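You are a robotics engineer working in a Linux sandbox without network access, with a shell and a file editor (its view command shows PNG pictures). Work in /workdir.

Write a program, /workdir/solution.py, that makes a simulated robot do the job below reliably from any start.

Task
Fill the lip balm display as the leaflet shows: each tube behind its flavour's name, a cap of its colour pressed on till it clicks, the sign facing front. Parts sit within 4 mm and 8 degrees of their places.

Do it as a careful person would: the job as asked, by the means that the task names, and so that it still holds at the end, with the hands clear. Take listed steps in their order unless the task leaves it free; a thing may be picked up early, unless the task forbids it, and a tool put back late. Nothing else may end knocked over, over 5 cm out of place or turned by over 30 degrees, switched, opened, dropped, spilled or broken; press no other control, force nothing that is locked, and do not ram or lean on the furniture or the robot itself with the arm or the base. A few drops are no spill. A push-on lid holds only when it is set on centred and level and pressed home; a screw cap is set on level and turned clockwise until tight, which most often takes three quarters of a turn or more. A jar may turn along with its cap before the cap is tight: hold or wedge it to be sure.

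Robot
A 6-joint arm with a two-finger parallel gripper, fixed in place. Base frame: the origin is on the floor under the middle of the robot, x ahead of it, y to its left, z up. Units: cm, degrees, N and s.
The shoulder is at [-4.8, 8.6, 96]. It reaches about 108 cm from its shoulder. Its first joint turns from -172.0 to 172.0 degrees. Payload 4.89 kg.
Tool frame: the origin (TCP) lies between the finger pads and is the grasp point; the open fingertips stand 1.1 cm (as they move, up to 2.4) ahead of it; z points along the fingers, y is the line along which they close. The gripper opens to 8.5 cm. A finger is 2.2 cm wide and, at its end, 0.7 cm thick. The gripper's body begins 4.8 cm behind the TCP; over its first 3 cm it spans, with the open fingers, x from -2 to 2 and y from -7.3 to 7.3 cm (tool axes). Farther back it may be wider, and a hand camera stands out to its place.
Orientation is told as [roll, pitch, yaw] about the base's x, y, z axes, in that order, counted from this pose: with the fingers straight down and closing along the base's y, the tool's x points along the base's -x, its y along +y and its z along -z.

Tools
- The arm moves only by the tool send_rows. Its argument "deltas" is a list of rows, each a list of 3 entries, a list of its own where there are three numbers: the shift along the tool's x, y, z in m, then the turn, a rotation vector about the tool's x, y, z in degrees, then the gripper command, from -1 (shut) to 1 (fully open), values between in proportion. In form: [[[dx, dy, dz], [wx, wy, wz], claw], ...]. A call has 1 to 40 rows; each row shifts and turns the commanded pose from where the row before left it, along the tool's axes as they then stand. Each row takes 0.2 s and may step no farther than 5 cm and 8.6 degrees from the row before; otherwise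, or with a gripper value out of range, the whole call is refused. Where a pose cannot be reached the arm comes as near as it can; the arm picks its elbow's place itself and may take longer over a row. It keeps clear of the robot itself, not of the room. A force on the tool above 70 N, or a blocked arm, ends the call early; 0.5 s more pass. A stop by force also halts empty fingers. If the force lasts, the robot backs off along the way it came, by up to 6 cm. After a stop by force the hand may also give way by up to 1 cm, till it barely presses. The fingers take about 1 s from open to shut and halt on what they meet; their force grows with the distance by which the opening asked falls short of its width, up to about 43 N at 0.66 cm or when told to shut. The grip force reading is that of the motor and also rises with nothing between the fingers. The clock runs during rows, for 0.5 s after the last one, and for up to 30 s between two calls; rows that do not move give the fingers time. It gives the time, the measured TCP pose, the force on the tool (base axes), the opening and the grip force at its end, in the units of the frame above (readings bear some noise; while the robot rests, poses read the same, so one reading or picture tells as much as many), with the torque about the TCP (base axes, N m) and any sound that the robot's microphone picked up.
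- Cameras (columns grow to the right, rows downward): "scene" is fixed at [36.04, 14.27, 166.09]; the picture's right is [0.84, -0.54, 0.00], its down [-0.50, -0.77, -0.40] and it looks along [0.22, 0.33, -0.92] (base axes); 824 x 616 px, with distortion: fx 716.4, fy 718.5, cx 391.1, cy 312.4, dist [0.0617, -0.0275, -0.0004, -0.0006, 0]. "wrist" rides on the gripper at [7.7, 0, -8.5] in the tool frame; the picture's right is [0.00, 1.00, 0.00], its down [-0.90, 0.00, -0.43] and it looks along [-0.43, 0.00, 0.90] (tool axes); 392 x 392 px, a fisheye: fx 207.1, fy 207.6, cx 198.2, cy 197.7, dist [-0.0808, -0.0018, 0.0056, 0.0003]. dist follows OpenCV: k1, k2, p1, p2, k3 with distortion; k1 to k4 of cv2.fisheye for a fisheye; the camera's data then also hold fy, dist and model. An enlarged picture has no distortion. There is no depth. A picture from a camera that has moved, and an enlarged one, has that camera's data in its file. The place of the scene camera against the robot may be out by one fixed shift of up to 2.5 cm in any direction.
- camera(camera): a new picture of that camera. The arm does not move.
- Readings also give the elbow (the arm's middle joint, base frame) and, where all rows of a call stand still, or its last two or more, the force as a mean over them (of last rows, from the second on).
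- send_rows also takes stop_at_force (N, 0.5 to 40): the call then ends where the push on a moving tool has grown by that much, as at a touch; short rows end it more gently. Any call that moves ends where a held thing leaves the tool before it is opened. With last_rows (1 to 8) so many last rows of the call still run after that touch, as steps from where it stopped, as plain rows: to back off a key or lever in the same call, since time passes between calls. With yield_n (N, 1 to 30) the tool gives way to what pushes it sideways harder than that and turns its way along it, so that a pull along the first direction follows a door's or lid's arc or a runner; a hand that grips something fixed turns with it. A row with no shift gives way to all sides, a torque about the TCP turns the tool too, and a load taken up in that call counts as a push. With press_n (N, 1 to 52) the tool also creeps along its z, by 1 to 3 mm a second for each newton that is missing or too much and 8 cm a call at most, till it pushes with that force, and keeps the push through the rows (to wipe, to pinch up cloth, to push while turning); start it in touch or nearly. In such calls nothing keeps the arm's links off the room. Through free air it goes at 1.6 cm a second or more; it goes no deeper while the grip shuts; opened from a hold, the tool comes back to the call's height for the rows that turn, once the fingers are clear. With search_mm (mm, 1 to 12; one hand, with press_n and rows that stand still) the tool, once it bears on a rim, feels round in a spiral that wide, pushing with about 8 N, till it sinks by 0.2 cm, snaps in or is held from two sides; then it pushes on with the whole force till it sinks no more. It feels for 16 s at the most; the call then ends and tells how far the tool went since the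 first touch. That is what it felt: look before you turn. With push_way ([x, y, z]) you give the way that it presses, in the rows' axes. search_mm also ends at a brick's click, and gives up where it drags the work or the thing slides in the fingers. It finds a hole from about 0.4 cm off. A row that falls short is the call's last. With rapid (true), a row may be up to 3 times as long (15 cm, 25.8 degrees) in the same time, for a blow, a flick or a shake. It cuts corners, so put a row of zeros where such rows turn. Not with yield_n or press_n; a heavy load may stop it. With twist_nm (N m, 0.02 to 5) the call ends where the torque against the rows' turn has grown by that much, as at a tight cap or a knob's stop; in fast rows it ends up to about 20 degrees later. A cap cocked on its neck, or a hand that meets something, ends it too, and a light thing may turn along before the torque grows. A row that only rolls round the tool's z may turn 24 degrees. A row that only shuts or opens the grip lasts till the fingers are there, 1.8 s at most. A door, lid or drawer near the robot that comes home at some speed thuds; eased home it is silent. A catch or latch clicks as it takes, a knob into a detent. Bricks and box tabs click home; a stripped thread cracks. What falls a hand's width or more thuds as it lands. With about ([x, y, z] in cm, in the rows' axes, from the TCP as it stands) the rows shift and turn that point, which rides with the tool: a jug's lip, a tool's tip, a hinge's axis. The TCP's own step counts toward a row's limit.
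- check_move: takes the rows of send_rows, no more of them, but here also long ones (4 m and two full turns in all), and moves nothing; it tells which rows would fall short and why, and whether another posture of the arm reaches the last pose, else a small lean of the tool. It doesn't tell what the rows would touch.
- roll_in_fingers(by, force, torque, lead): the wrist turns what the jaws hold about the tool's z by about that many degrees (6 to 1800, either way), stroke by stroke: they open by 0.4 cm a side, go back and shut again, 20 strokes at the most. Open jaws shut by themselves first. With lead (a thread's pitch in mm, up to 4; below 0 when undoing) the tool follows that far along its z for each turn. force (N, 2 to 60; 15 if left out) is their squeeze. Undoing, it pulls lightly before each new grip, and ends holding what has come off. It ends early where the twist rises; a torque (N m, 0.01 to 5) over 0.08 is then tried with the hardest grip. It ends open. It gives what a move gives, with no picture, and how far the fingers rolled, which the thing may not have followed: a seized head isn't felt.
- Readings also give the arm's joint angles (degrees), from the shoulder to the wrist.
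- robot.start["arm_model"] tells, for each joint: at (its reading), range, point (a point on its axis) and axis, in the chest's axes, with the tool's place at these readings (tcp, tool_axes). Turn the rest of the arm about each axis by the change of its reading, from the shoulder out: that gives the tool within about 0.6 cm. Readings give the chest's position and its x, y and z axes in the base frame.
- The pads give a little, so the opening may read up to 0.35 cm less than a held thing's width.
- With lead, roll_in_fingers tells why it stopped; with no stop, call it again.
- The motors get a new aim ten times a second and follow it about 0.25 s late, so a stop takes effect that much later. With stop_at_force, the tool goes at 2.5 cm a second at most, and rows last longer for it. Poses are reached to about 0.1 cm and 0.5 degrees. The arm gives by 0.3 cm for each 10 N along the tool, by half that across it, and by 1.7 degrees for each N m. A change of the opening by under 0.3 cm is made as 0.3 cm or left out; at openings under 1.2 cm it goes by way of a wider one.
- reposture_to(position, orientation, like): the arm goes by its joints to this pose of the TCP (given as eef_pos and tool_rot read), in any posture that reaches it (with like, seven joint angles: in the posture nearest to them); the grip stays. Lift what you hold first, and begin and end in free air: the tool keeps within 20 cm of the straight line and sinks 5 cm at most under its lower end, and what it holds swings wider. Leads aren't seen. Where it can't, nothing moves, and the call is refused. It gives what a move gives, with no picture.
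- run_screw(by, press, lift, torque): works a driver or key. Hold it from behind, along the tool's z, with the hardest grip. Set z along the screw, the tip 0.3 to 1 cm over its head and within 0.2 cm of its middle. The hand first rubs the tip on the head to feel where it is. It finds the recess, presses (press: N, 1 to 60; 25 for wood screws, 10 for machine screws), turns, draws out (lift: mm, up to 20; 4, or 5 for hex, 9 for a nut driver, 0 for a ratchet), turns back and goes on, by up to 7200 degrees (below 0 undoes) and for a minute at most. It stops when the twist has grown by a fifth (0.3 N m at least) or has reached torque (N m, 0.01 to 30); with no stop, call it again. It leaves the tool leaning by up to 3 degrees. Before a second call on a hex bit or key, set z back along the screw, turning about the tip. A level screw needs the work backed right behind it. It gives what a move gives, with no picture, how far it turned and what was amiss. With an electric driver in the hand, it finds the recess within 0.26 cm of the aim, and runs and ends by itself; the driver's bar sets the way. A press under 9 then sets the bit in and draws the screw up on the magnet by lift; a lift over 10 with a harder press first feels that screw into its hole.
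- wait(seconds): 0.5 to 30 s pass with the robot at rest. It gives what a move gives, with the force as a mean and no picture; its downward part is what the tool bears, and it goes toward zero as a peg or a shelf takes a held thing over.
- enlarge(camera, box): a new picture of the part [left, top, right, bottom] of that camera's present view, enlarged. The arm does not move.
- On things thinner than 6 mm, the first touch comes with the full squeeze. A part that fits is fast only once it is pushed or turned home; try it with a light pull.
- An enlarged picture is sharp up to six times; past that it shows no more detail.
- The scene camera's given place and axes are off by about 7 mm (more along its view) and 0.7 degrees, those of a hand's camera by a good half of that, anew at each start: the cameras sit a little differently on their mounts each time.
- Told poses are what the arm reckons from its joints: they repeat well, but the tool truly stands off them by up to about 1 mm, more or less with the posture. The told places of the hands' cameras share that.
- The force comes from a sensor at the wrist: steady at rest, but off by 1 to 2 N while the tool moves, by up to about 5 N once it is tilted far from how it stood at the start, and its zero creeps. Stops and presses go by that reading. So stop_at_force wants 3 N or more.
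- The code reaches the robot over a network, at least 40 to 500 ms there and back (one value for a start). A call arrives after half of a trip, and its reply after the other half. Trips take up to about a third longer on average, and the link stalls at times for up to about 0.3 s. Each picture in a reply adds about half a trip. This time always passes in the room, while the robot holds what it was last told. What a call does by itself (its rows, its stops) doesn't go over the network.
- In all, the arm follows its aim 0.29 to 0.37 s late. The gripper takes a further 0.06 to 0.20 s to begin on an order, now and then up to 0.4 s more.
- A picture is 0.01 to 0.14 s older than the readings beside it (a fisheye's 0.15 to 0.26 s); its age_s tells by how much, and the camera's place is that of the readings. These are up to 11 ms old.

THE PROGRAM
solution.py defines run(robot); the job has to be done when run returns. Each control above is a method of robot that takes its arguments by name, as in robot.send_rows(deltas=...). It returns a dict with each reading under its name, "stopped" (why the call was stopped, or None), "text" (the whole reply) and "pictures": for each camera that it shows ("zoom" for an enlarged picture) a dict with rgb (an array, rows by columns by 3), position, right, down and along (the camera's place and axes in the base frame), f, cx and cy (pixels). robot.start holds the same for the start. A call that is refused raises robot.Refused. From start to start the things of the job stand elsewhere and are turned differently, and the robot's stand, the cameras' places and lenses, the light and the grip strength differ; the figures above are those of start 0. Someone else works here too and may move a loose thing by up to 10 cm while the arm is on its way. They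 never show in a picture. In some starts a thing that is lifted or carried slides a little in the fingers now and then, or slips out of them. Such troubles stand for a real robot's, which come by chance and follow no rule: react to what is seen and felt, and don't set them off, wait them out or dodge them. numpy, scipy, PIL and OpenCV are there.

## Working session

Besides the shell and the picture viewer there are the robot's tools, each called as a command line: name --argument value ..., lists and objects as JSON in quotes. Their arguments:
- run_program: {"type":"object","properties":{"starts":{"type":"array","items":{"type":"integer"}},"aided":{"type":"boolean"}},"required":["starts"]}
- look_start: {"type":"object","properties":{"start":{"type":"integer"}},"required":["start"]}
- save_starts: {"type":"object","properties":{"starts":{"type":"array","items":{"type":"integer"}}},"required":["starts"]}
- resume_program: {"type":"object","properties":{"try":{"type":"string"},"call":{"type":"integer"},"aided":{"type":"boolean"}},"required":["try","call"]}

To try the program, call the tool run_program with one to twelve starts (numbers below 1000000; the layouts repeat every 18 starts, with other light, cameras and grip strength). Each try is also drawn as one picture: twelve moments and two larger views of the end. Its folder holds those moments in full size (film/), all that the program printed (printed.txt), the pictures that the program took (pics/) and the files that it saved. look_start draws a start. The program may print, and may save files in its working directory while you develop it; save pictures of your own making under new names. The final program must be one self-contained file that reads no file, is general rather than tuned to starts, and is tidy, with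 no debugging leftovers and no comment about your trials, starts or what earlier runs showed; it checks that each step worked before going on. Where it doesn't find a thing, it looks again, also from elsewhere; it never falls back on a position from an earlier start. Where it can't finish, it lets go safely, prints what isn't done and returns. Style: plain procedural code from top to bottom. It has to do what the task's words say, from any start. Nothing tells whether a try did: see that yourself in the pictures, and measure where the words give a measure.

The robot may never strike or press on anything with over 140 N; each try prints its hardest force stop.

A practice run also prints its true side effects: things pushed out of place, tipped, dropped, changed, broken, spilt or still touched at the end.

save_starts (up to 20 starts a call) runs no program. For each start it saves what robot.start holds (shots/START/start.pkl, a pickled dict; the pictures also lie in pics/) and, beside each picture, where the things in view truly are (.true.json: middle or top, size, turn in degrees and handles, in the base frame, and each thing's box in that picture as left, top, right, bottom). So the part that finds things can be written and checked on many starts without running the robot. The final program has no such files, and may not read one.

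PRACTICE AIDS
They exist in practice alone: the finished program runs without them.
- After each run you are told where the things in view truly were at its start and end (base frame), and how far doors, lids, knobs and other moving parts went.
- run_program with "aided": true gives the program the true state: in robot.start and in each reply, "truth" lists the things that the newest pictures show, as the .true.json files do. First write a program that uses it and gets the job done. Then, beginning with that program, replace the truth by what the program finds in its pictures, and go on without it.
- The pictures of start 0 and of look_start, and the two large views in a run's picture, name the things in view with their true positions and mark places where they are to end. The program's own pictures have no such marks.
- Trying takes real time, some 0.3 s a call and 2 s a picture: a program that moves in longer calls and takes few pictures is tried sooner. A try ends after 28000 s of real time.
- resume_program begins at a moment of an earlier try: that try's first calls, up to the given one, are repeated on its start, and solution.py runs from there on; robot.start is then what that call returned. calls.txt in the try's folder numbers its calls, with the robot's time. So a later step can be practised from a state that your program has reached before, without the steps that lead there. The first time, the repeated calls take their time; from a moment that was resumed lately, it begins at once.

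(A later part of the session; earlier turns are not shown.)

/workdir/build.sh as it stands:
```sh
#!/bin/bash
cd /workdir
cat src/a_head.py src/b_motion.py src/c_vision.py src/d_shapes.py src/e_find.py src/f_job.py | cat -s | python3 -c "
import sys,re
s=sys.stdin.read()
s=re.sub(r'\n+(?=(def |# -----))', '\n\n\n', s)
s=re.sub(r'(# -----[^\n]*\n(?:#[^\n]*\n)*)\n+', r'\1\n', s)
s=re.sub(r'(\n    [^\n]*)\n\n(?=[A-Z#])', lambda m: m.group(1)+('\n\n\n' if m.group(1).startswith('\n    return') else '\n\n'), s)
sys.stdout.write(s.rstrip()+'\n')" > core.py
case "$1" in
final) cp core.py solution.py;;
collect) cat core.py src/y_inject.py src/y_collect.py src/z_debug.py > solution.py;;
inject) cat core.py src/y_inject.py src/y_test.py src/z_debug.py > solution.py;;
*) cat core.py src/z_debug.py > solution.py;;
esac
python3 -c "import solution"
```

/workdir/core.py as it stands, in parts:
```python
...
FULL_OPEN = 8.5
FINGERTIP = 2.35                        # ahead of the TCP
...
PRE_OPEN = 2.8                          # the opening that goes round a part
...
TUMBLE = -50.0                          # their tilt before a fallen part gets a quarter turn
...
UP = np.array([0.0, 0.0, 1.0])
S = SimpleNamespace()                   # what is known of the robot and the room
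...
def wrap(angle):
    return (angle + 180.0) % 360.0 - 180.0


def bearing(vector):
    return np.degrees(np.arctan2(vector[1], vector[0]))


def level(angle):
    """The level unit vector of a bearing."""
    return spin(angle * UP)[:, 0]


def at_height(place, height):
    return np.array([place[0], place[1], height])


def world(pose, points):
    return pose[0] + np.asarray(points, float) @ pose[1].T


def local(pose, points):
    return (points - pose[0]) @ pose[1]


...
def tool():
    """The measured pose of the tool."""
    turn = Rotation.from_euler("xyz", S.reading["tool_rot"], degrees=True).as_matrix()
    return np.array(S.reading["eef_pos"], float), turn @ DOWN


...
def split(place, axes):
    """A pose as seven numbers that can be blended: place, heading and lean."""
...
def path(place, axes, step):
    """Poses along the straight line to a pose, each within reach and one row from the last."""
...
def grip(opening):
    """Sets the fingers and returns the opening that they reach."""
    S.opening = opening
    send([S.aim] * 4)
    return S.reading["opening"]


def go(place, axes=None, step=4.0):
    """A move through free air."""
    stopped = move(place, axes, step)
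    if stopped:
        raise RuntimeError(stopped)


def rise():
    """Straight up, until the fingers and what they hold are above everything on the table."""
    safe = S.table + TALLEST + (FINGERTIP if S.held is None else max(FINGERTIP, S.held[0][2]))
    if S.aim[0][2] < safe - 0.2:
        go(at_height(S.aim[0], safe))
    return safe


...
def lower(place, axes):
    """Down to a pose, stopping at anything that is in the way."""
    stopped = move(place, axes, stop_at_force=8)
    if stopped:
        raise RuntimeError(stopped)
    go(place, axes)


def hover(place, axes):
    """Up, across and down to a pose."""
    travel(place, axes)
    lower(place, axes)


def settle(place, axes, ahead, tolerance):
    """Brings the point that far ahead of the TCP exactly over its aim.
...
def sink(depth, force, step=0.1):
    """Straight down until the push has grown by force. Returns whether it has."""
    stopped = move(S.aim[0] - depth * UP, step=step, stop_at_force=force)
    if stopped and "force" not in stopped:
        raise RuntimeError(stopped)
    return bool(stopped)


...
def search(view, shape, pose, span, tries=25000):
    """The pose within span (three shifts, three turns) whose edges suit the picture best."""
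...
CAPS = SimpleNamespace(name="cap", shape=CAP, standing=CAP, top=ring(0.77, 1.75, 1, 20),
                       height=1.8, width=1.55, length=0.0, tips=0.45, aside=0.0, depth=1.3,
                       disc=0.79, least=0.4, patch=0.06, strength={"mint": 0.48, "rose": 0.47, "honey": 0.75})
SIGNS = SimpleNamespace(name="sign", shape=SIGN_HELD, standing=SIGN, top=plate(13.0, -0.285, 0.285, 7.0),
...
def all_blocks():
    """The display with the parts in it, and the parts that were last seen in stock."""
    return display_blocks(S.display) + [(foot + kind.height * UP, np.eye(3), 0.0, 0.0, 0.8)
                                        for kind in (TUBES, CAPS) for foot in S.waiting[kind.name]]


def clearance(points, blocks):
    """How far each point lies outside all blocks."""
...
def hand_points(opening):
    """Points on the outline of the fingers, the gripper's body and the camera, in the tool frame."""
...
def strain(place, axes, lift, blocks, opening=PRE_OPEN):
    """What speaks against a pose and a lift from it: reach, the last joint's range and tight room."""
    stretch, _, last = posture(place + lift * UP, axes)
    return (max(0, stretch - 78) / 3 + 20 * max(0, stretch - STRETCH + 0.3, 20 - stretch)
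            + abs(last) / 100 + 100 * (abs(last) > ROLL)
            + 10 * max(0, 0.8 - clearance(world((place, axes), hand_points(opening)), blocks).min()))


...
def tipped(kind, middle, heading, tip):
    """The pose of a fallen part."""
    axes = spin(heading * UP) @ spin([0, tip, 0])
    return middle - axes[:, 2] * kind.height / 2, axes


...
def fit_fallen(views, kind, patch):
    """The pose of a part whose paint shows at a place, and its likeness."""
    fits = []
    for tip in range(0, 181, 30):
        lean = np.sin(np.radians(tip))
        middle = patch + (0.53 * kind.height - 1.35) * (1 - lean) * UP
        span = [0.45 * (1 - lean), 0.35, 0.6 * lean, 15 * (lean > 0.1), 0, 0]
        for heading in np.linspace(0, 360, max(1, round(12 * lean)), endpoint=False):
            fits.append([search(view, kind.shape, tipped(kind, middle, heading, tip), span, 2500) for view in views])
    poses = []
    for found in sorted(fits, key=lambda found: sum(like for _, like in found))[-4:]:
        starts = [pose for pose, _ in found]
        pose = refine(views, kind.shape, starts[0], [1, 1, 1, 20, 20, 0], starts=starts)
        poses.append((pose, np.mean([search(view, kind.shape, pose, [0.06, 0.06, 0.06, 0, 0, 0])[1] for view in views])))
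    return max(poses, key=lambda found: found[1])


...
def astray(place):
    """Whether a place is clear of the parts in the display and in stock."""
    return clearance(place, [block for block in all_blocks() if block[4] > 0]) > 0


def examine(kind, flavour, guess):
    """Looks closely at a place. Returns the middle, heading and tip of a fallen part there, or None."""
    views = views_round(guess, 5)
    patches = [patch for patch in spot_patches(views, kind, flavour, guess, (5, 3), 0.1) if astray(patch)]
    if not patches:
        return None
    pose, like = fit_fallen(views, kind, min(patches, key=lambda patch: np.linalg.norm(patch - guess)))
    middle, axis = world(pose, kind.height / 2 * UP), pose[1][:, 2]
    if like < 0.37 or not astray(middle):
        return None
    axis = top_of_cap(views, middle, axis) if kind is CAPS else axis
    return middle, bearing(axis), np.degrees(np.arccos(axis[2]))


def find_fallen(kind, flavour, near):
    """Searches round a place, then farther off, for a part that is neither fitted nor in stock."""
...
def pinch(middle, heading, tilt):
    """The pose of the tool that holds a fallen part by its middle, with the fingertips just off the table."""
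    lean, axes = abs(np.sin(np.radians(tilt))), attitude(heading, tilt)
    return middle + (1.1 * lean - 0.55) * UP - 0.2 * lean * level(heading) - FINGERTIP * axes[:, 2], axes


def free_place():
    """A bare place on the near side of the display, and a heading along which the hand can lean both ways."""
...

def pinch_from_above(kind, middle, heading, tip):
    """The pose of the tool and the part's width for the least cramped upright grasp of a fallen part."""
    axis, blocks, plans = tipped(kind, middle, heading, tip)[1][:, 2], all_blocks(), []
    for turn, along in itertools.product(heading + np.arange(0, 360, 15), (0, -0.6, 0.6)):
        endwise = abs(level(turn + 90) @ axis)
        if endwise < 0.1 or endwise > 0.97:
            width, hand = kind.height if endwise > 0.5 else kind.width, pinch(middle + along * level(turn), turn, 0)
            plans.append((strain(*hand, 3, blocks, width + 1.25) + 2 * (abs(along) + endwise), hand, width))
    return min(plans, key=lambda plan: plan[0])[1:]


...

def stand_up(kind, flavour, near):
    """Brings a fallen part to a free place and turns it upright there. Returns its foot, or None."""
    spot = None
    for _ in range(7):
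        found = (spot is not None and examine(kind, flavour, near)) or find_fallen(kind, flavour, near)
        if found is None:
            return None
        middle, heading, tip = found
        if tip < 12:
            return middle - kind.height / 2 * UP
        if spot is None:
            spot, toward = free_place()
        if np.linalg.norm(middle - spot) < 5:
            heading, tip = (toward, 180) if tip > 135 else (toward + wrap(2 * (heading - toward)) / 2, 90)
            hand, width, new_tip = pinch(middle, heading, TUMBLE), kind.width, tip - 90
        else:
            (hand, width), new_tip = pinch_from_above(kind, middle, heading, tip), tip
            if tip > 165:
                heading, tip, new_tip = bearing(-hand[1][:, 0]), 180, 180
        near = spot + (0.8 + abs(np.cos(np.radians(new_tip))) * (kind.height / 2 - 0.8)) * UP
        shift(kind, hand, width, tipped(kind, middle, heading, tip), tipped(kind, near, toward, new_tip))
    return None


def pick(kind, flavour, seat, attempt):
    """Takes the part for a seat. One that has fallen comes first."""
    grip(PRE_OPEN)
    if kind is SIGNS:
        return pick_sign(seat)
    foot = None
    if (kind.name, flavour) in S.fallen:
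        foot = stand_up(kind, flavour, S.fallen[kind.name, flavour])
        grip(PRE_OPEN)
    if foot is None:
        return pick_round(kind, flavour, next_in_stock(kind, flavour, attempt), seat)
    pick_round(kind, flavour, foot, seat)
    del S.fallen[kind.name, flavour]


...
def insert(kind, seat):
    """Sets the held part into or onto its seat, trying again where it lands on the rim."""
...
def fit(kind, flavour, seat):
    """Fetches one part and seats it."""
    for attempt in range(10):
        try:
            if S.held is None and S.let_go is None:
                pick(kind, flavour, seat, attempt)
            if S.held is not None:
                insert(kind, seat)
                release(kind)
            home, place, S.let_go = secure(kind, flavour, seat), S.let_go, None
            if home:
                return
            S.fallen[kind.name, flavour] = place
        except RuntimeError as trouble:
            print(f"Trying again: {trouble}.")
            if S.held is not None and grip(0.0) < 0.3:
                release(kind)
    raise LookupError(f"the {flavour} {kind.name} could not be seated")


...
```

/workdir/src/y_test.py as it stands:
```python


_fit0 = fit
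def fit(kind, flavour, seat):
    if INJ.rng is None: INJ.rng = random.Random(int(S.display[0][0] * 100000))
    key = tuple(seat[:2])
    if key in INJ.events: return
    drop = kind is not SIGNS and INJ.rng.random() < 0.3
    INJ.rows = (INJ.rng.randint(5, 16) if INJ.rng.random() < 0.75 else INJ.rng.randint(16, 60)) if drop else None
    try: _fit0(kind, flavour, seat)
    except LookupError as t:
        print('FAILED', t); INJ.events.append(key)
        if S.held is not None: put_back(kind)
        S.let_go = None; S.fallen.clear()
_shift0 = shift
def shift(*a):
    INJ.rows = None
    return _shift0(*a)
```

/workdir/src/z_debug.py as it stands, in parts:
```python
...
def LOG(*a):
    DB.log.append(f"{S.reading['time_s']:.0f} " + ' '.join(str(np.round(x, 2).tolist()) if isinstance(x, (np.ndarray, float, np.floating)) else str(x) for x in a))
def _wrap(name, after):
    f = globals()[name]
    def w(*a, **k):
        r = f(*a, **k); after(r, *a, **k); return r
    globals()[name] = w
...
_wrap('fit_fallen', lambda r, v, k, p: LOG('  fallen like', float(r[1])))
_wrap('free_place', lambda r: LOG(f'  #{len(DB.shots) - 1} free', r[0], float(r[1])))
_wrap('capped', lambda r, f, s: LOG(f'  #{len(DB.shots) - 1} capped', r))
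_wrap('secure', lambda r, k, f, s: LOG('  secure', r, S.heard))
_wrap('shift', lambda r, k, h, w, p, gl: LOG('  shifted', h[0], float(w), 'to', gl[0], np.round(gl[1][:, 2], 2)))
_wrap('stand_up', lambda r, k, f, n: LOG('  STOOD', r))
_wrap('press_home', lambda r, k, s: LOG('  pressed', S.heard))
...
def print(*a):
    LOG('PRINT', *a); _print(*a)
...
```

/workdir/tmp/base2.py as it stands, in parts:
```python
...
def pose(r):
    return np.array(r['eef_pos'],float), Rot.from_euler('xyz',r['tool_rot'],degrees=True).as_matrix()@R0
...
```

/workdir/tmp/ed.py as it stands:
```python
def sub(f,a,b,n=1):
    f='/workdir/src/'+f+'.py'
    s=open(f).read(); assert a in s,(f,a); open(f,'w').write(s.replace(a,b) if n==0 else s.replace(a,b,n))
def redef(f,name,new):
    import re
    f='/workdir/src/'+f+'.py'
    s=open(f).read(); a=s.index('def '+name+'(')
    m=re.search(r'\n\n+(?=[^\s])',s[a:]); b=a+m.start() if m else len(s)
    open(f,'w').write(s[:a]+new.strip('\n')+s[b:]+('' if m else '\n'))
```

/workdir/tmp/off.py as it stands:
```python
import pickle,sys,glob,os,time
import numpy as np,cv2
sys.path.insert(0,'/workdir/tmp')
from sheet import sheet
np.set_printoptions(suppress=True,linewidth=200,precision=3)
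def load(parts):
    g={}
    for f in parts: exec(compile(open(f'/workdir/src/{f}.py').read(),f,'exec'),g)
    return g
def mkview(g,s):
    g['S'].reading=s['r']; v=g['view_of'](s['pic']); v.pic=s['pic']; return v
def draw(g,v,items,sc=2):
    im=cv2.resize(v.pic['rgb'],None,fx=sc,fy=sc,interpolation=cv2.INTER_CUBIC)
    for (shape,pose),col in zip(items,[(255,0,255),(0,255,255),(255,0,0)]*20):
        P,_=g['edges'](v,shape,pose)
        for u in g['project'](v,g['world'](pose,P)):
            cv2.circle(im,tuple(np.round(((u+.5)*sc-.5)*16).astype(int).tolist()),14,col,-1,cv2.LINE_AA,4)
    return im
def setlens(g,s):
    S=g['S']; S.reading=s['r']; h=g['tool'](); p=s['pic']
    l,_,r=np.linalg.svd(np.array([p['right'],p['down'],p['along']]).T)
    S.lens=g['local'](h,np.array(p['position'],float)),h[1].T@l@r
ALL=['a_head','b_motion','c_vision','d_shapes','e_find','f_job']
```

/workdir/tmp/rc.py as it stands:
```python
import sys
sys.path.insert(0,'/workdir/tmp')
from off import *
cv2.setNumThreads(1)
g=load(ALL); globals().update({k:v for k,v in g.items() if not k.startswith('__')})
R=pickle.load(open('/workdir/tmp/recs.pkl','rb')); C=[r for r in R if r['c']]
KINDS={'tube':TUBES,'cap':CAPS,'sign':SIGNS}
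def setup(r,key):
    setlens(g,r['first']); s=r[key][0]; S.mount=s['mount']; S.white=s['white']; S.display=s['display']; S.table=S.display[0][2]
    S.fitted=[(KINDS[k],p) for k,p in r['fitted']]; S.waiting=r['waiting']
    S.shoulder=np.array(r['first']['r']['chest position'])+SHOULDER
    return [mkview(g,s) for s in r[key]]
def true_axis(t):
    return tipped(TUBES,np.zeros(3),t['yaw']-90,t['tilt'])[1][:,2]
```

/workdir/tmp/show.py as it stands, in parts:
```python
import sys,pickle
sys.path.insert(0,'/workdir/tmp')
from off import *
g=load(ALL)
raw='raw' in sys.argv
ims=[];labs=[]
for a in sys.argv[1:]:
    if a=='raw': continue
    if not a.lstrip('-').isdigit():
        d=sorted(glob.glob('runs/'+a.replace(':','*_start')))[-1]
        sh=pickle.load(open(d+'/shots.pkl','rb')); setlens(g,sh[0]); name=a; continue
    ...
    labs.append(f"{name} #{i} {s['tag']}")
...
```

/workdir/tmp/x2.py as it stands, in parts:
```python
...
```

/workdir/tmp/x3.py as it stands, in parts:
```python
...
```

```bash
cd /workdir; cat > tmp/rec.py <<'EOF'
import sys,glob,re
for d in sorted(glob.glob(f'runs/{sys.argv[1]}*')):
    print('#####',d[5:]); step=''; on=False; none=0; last=[]
    for l in open(d+'/log.txt'):
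        if '==' in l: step=l.split('== ')[1].strip(); on=False; last=[]
        if 'DROP' in l or ('!!send' in l and 'left the tool' in l): on=True; print(step,l.split('foot')[-1].strip()[:60]); continue
        if (on or 'PRINT' in l) and re.search(r'examine|free|secure|STOOD|PRINT|capped|pressed|shifted',l) and 'left the tool' not in l:
            l=re.sub(r'^\d+ +','',l.rstrip()).replace(', ',',').replace(' lip balm','').replace('PRINT ','').replace('Trying again: ','!')
            if 'secure True' in l: print('   OK'); continue
            if 'secure False' in l or 'capped False' in l or l.strip()=='pressed': continue
            if '-> None' in l:
                if not re.search(r",(?!0,)\d+,-?[\d.]+\)",l): none+=1; continue
            l=re.sub(r'examine \[[^\]]*\] -> ','',l); l=re.sub(r'shifted .* to','shift',l); l=re.sub(r'the force on the tool changed.*','force',l)
            key=re.sub(r'#\d+|\.\d+','',l)
            if key in last[-6:]: last.append(key); continue
            last.append(key)
            print('   ',f'({none}x none)' if none else '',l[:120]); none=0
EOF
python3 tmp/rec.py 019
```

```text
##### 019_start110
tm3 [74.74, 39.64, 83.22]
tm3 123   !!send stopped in row 1: the held thing left the tool 
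    (3x none) #48 ([74.92,39.11,80.59],-85,89) [('mint',[74.8,39.1,80.6],90,-175.0)]
     #49 free [50.98,43.91,74.01] 92.0
     !stopped in row 2: force
    (3x none) #64 ([74.35,39.08,80.6],-86,90) [('mint',[74.3,39.1,80.6],90,4.0)]
    (6x none) #96 ([74.85,39.12,80.6],-86,89) [('mint',[74.7,39.2,80.6],90,-176.0)]
    (3x none) #112 ([75.24,39.15,80.61],-86,90) [('mint',[75.1,39.2,80.6],90,-176.0)]
    (3x none) #128 ([73.15,39.06,80.62],-87,89) [('mint',[73.1,39.1,80.6],90,4.0)]
     shift [51.09,40.81,74.79] [-0.03,1.0,0.03]
     #132 ([51.03,43.83,74.82],92,90) [('mint',[51.0,43.8,74.7],90,-178.0)]
     shift [50.98,43.91,74.01] [0.0,0.0,1.0]
     #135 ([51.01,43.94,77.3],-66,0) [('mint',[50.9,43.9,77.1],0,-163.0)]
     STOOD [51.01,43.94,74.2]
   OK
cm3 [72.63, 36.59, 89.09]
cm3 874   !!send stopped in row 1: the held thing left the tool 
     #166 ([49.43,27.18,75.05],-71,180) [('green cap',[49.4,27.2,74.9],180,-95.0)]
     #167 free [50.99,45.42,74.01] 78.18
     shift [50.99,45.42,75.81] [0.0,0.0,-1.0]
     #170 ([50.88,45.46,75.05],131,180) []
     shift [50.8,44.54,74.81] [0.2,0.98,0.0]
     #173 ([50.8,45.39,74.79],80,90) [('green cap',[50.7,45.4,74.8],90,-11.0)]
     shift [50.99,45.42,74.01] [0.0,0.0,1.0]
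     #176 ([50.99,45.2,74.84],29,0) [('green cap',[50.9,45.2,74.9],0,6.0)]
     STOOD [50.99,45.2,73.94]
   OK
cr3 [73.63, 34.69, 82.84]
cr3 1182   !!send stopped in row 1: the held thing left the tool
   OK
ch3 [72.2, 29.93, 89.26]
ch3 1240   !!send stopped in row 1: the held thing left the tool
    (2x none) #202 ([74.32,33.34,80.98],-6,178) [('rose',[73.5,34.8,80.9],0,-85.0)]
     #203 free [50.97,43.93,74.07] 92.02
     !stopped in row 2: force
    (2x none) #215 ([74.34,33.34,80.89],4,179) [('rose',[73.5,34.7,80.9],0,-85.0)]
    (2x none) #228 ([74.28,33.34,81.01],11,179) [('rose',[73.5,34.7,80.9],0,-85.0)]
    (2x none) #241 ([74.27,33.33,80.97],4,178) [('rose',[73.5,34.7,80.9],0,-85.0)]
     #242 free [50.97,45.43,74.07] 78.19
    (2x none) #254 ([74.36,33.33,80.84],-126,177) [('rose',[73.5,34.7,80.9],0,-85.0)]
    (2x none) #267 ([74.35,33.34,80.86],-51,180) [('rose',[73.5,34.7,80.9],0,-85.0)]
    (2x none) #280 ([74.32,33.3,80.92],18,179) [('rose',[73.5,34.7,80.9],0,-85.0)]
    (2x none) #293 ([74.25,33.3,81.0],-12,178) [('rose',[73.5,34.7,80.9],0,-85.0)]
     FAILED the honey cap could not be seated
tm-2 [70.52, 40.58, 77.75]
tm-2 1781   !!send stopped in row 1: the held thing left the tool
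   OK
tr-2 [68.83, 39.44, 89.29]
tr-2 1834   !!send stopped in row 1: the held thing left the tool
    (1x none) #318 ([64.0,57.02,76.84],94,91) [('rose',[63.9,57.0,76.8],90,4.0)]
     #319 free [50.98,43.92,74.04] 92.01
     shift [51.09,40.82,74.9] [-0.04,1.0,-0.01]
     #322 ([50.98,43.9,74.73],93,90) [('rose',[50.9,43.9,74.7],90,2.0)]
     shift [50.98,43.92,74.04] [0.0,0.0,1.0]
     #325 ([50.92,43.84,77.24],-168,0) [('rose',[50.9,43.8,77.1],0,45.0)]
     STOOD [50.92,43.84,74.14]
   OK
     !the mint cap is no longer where it was.
tr-6 [64.99, 36.87, 80.9]
tr-6 2398   !!send stopped in row 1: the held thing left the tool
   OK
cm-6 [65.99, 41.73, 89.27]
cm-6 2486   !!send stopped in row 1: the held thing left the tool
     #374 ([71.21,45.61,74.98],-2,137) []
     #375 free [50.97,43.94,74.07] 92.03
     !stopped in row 3: force
    (1x none) #384 ([70.9,45.38,74.8],-46,151) []
     !stopped in row 4: force
     #391 ([71.25,45.64,74.93],0,137) []
    (1x none) #401 ([70.8,45.25,74.83],-68,152) []
     #408 ([70.58,45.6,75.04],-2,180) [('green cap',[70.5,45.6,74.9],180,-173.0)]
     shift [50.97,43.94,75.87] [-0.0,0.0,-1.0]
     #412 ([50.95,43.93,74.96],-74,180) []
     shift [51.0,43.04,74.87] [-0.04,1.0,0.0]
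     #415 ([50.9,43.81,74.77],92,91) [('green cap',[50.8,43.8,74.8],90,-178.0)]
     shift [50.97,43.94,74.07] [0.0,0.0,1.0]
     #418 ([51.03,43.82,74.84],-106,1) [('green cap',[51.0,43.8,74.9],0,164.0)]
     STOOD [51.03,43.82,73.94]
   OK
ch-6 [63.73, 32.0, 81.99]
ch-6 3013   !!send stopped in row 1: the held thing left the tool
     #432 capped True
     pressed snap
   OK
##### 019_start19
th3 [69.5, 28.92, 78.11]
th3 244   !!send stopped in row 1: the held thing left the tool 
   OK
cm-2 [64.83, 38.9, 89.13]
cm-2 643   !!send stopped in row 1: the held thing left the tool 
     #86 ([63.93,44.65,74.7],-146,91) [('green cap',[64.1,44.6,74.8],90,124.0)]
     #87 free [46.67,43.89,73.91] 79.23
     !the fingers missed a fallen cap.
     #93 ([63.99,44.68,74.65],-145,91) [('green cap',[64.1,44.6,74.8],90,124.0)]
     #100 ([63.94,44.64,74.69],-146,92) [('green cap',[64.1,44.6,74.8],90,124.0)]
     #101 free [48.17,45.39,73.91] 79.61
     #107 ([63.96,44.7,74.73],-146,93) [('green cap',[64.1,44.6,74.8],90,124.0)]
     #115 free [46.67,43.89,73.91] 79.23
     #121 ([63.95,44.64,74.76],-146,90) [('green cap',[64.1,44.6,74.8],90,124.0)]
     #128 ([63.99,44.67,74.7],-146,92) [('green cap',[64.1,44.6,74.8],90,124.0)]
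     FAILED the mint cap could not be seated
cr-2 [64.94, 33.83, 86.14]
cr-2 1093   !!send stopped in row 1: the held thing left the tool
     #140 capped True
     pressed snap
   OK
tm-6 [60.2, 38.72, 89.19]
tm-6 1202   !!send stopped in row 1: the held thing left the tool
    (2x none) #166 None [('green cap',[64.1,44.6,74.8],90,124.0)]
    (8x none) #196 ([60.88,39.99,80.54],-165,0) [('mint',[61.0,40.0,80.5],0,-42.0)]
     STOOD [60.88,39.99,77.44]
   OK
cm-6 [60.33, 38.73, 89.09]
cm-6 1604   !!send stopped in row 1: the held thing left the tool
     #219 ([42.62,31.52,74.81],125,91) [('green cap',[42.8,31.6,74.8],90,33.0)]
     #220 free [48.19,45.36,73.92] 94.58
     shift [48.26,44.46,74.73] [-0.08,1.0,-0.01]
     #223 ([48.12,45.37,74.86],-87,88) [('green cap',[48.3,45.4,74.8],90,5.0)]
     shift [48.19,45.36,73.92] [0.0,0.0,1.0]
     #226 ([48.09,45.29,74.9],136,178) [('green cap',[48.2,45.3,74.9],180,74.0)]
     shift [48.26,44.46,74.72] [-0.08,1.0,0.0]
     #229 ([48.09,45.05,74.71],95,90) [('green cap',[48.2,45.0,74.8],90,5.0)]
     #232 ([48.19,45.07,74.61],-48,1) [('green cap',[48.3,45.1,74.9],0,-63.0)]
     STOOD [48.19,45.07,73.71]
   OK
##### 019_start22
tm3 [78.32, 54.85, 89.27]
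tm3 123   !!send stopped in row 1: the held thing left the tool 
    (8x none) #62 ([77.37,59.71,74.71],30,90) [('mint',[77.4,59.6,74.8],90,-60.0)]
     #63 free [54.25,52.96,73.99] 96.9
     !stopped in row 4: force
    (6x none) #87 ([77.38,59.7,74.78],30,91) [('mint',[77.4,59.6,74.8],90,-60.0)]
     #88 free [54.25,51.46,73.99] 95.91
    (14x none) #143 None [('mint',[77.4,59.6,74.8],90,-60.0)]
    (15x none) STOOD None
   OK
     !stopped in row 4: force
     !the mint cap is no longer where it was.
     FAILED no mint tube was found
ch-6 [58.2, 29.61, 89.25]
ch-6 3348   !!send stopped in row 1: the held thing left the tool
    (1x none) #737 ([58.12,29.88,75.22],112,1) []
     STOOD [58.12,29.88,74.32]
   OK
##### 019_start25
tr-2 [64.62, 39.49, 89.35]
tr-2 511   !!send stopped in row 1: the held thing left the tool 
     #78 ([63.88,52.27,74.53],121,90) [('rose',[63.8,52.2,74.8],90,31.0)]
     #79 free [43.91,45.63,73.88] 97.21
     shift [44.3,42.55,74.68] [-0.13,0.99,0.0]
     #82 ([44.24,45.62,74.71],98,88) [('rose',[44.2,45.6,74.8],90,8.0)]
     shift [43.91,45.63,73.88] [0.0,0.0,1.0]
     #85 ([43.91,45.54,77.23],-85,0) [('rose',[43.9,45.5,77.1],0,25.0)]
     STOOD [43.91,45.54,74.13]
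   OK
ch-2 [50.02, 24.42, 89.17]
ch-2 938   !!send stopped in row 1: the held thing left the tool 
     #113 ([49.77,25.96,75.11],122,91) []
     #114 free [43.92,45.64,73.92] 97.21
     shift [44.03,44.75,74.73] [-0.13,0.99,-0.01]
     #117 ([43.91,45.73,74.66],97,92) []
     shift [43.92,45.64,73.92] [0.0,0.0,1.0]
     #120 ([43.93,45.41,74.67],112,1) []
     STOOD [43.93,45.41,73.77]
   OK
cm-6 [59.27, 43.44, 89.09]
cm-6 1338   !!send stopped in row 1: the held thing left the tool
     #151 ([76.57,-2.94,73.61],-91,86) []
     #152 free [43.91,45.61,73.92] 97.2
     !the fingers missed a fallen cap.
    (5x none) #182 ([76.53,-2.88,73.4],-179,95) []
    (3x none) #207 ([76.48,-2.92,73.38],178,90) []
    (3x none) #232 ([76.56,-2.93,73.46],-90,84) []
    (2x none) #248 ([76.44,-2.86,73.54],-179,101) []
    (4x none) STOOD None
     FAILED no mint cap was found
cr-6 [60.33, 38.56, 80.02]
cr-6 1992   !!send stopped in row 1: the held thing left the tool
   OK
```

```bash
cd /workdir; python3 tmp/show.py raw 019:110 47 200 201 373 019:19 84 85 019:22 60 61 62 142 019:25 150 181; grep -h 'fallen like' runs/019_start25/log.txt | awk '{printf "%s ",$4}'; grep -A6 '#86 examine' runs/019_start19/log.txt | cut -c1-170;  grep -h 'force on the tool' runs/019_start22/log.txt | head -3 | cut -c1-30,170-
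```

```text
0.49 0.41 0.39 0.57 0.57 0.7 0.39 0.21 0.25 0.15 0.41 0.23 0.21 0.4 0.28 0.39 0.22 0.38 0.23 0.11 0.16 668   #86 examine [63.87, 44.68, 74.84] -> ([63.93, 44.65, 74.7], -146, 91) [('green cap', [64.1, 44.6, 74.8], 90, 124.0)]
675   #87 free [46.67, 43.89, 73.91] 79.23
689   settle [0.05, -0.01, 0.02] [0.31, -0.28, 0.16] stretch 62.39
693   sink 3.0 5 True z 78.36 foot  F [-0.7, 0.0, 1.1] open 2.79 
699 PRINT Trying again: the fingers missed a fallen cap.
720   fallen like 0.5
720   #93 examine [63.87, 44.43, 74.84] -> ([63.99, 44.68, 74.65], -145, 91) [('green cap', [64.1, 44.6, 74.8], 90, 124.0)]
282 PRINT Trying again: stoppegot.
394 PRINT Trying again: stoppegot.
516 PRINT Trying again: stoppegot.
```

View /workdir/tmp/s.jpg

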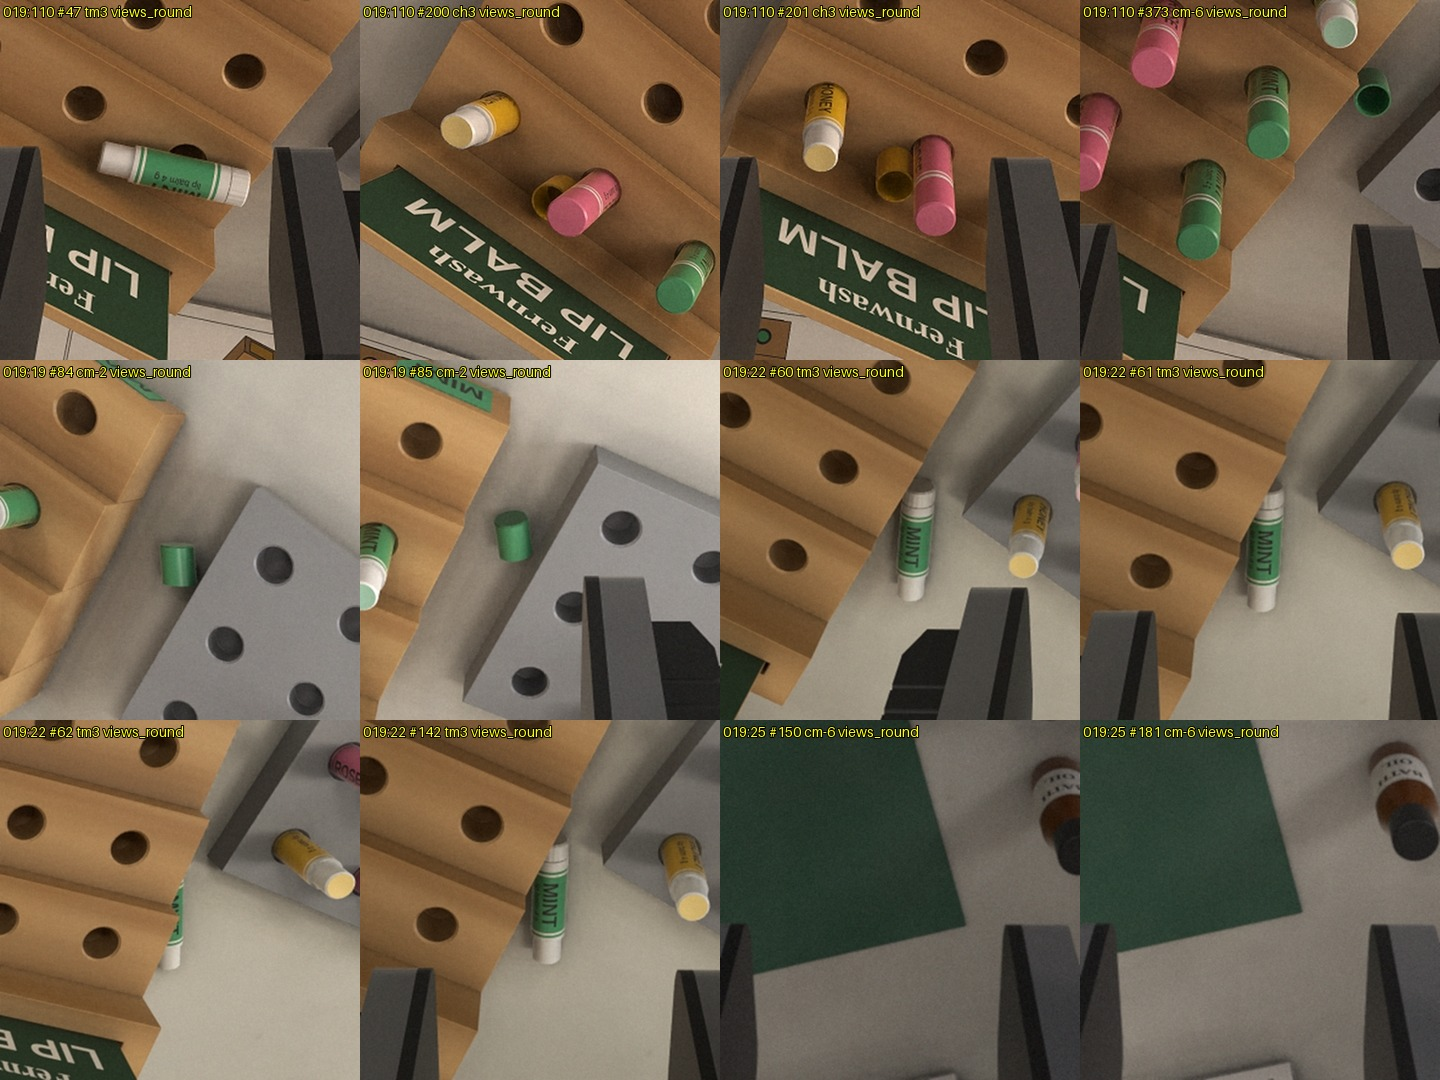

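```bash
cd /workdir; cat > tmp/e.py <<'EOF'
import sys; sys.path.insert(0,'/workdir/tmp')
from ed import *
sub('d_shapes','patch=0.06','patch=0.15')
sub('f_job','poses.append((pose, np.mean([search','poses.append((pose, np.median([search')
sub('f_job','if like < 0.37 or not astray(middle):','if like < 0.38 or middle[2] < S.table + 0.3 or not astray(middle):')
redef('f_job','pinch_from_above','''
def pinch_from_above(kind, middle, axis, missed):
    """The least cramped grasp of a fallen part, as (tool pose, opening). missed: headings that failed."""
    blocks, plans = all_blocks(), []
    for turn, tilt, along in itertools.product(bearing(axis) + np.arange(0, 360, 15), (0, -20, 20), (0, -0.3, 0.3)):
        endwise = abs(level(turn + 90) @ axis)
        across = np.sqrt(1.001 - endwise ** 2)
        opening = 1.1 + min((kind.width + 2.2 * endwise) / across, kind.height * endwise + kind.width * across)
        hand = pinch(middle + along * kind.height * (level(turn) if kind is CAPS else across * axis), turn, tilt)
        cost = 4 * abs(along) + abs(tilt) / 15 + kind.height * endwise * (0.2 + 2 * across)
        cost += 5 * sum(abs(wrap(2 * (turn - other))) < 45 for other in missed)
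        plans.append((cost + strain(*hand, 3, blocks, opening), hand, opening))
    return min(plans, key=lambda plan: plan[0])[1:]
''')
redef('f_job','shift','''
def shift(hand, opening, pose, goal):
    """Takes a fallen part with the tool at hand, and sets it down turned from pose to goal."""
    grip(opening)
    hover(hand[0] + 3 * UP, hand[1])
    settle(hand[0] + 3 * UP, hand[1], FINGERTIP, 0.1)
    if sink(3, 5):
        go(S.aim[0] + 0.25 * UP)
    try:
        if grip(0.0) < 1.0:
            raise RuntimeError("the fingers missed a fallen part")
        S.held = local(tool(), pose[0]), tool()[1].T @ pose[1]
        go(S.aim[0] + 2.5 * UP, step=0.8)
        rise()
        axes = goal[1] @ S.held[1].T
        hover(goal[0] - axes @ S.held[0] + 2 * UP, axes)
        sink(3.5, 4)
    finally:
        S.held = None
        grip(opening)
    lower(S.aim[0] + 4 * UP, S.aim[1])
''')
redef('f_job','stand_up','''
def stand_up(kind, flavour, near, cramped):
    """Brings a fallen part to a free place and turns it upright there. Returns its foot, or None.

    A part that stands upright stays where it is, unless it may be cramped there.
    """
    (spot, toward), missed = free_place(), []
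    for _ in range(14):
        grip(FULL_OPEN)
        found = examine(kind, flavour, near) or find_fallen(kind, flavour, near)
        if found is None:
            return None
        near, heading, tip = found
        free = np.hypot(*(near - spot)[:2]) < 4
        if tip < 12 and (free or not cramped):
            return near - kind.height / 2 * UP
        if free:
            heading, tip = (toward, 180) if tip > 135 else (toward + wrap(2 * (heading - toward)) / 2, 90)
            hand, opening, new_tip = pinch(near, heading, TUMBLE), PRE_OPEN, tip - 90
        else:
            (hand, opening), new_tip = pinch_from_above(kind, near, tipped(kind, near, heading, tip)[1][:, 2], missed), tip
            missed.append(bearing(hand[1][:, 0]))
            if abs(tip - 90) > 75:
                heading = bearing(-hand[1][:, 0])
                tip = new_tip = 180 * (tip > 90)
        there = spot + (0.8 + abs(np.cos(np.radians(new_tip))) * (kind.height / 2 - 0.8)) * UP
        try:
            shift(hand, opening, tipped(kind, near, heading, tip), tipped(kind, there, toward, new_tip))
            near = there
        except RuntimeError as trouble:
            print(f"Trying again: {trouble}.")
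    return None
''')
sub('f_job','foot = stand_up(kind, flavour, S.fallen[kind.name, flavour])','foot = stand_up(kind, flavour, S.fallen[kind.name, flavour], attempt > 3)')
sub('f_job','S.fallen[kind.name, flavour] = place','S.fallen[kind.name, flavour] = at_height(place, S.table + 3)')
sub('z_debug',"lambda r, k, h, w, p, gl:","lambda r, h, w, p, gl:")
sub('z_debug',"lambda r, k, f, n: LOG('  STOOD'","lambda r, k, f, n, c: LOG('  STOOD'")
sub('z_debug',"_wrap('free_place'","_wrap('pinch_from_above', lambda r, k, m, a, ms: LOG('  plan', r[0][0] - m, 'head', round(bearing(-r[0][1][:, 0])), 'z', r[0][1][:, 2], 'open', float(r[1]), 'clear', float(clearance(world(r[0], hand_points(r[1])), all_blocks()).min())))\n_wrap('free_place'")
EOF
python3 tmp/e.py; python3 tmp/x2.py | awk '{printf "%s:%s:%s ", $1,$2,$8} END {print ""}';  python3 tmp/x2.py neg | grep tube | awk '{printf "%s:%s:%s ", $1,$2,$8} END {print ""}'; python3 tmp/x3.py | grep cap | awk '{printf "%s:%s:%s ", $1,$9,$11} END {print ""}'
```

```text
0:tube:0.59 1:cap:0.58 2:cap:0.57 3:tube:0.55 4:tube:0.57 5:cap:0.68 6:tube:0.64 7:tube:0.65 8:cap:0.72 9:tube:0.66 10:tube:0.65 11:cap:0.76 12:tube:0.51 13:tube:0.40 14:cap:0.92 15:cap:0.75 16:tube:0.63 17:cap:0.56 18:cap:0.62 19:tube:0.56 20:tube:0.58 21:cap:0.70 22:tube:0.58 23:cap:0.43 24:tube:0.41 25:tube:0.68 26:cap:0.50 27:cap:0.70 28:tube:0.59 29:tube:0.63 30:cap:0.63 31:tube:0.51 32:tube:0.53 33:cap:0.71 34:tube:0.47 35:tube:0.55 36:cap:0.50 37:tube:0.48 38:tube:0.48 39:tube:0.39 40:cap:0.56 
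1:tube:0.26 2:tube:0.15 5:tube:0.25 8:tube:0.34 11:tube:0.14 14:tube:0.37 15:tube:0.30 17:tube:0.26 18:tube:0.28 21:tube:0.16 23:tube:0.26 26:tube:0.17 27:tube:0.21 30:tube:0.24 33:tube:0.35 36:tube:0.16 40:tube:0.22 
1:1:[0] 2:1:[] 5:11:[2] 8:1:[0] 11:3:[2] 14:7:[0] 15:5:[3] 17:12:[0] 18:3:[0] 21:2:[1] 23:2:[0] 26:5:[0] 27:5:[1] 30:4:[1] 33:3:[1] 36:7:[1] 40:4:[1] 
```

```bash
cd /workdir; sed -i 's/patch=0.15/patch=0.1/' src/d_shapes.py; sed -i "s/examine|free|secure/examine|plan|secure/" tmp/rec.py; ./build.sh inject; rm -rf runs/018*/pics runs/019*/pics
```

```text
(no output)
```

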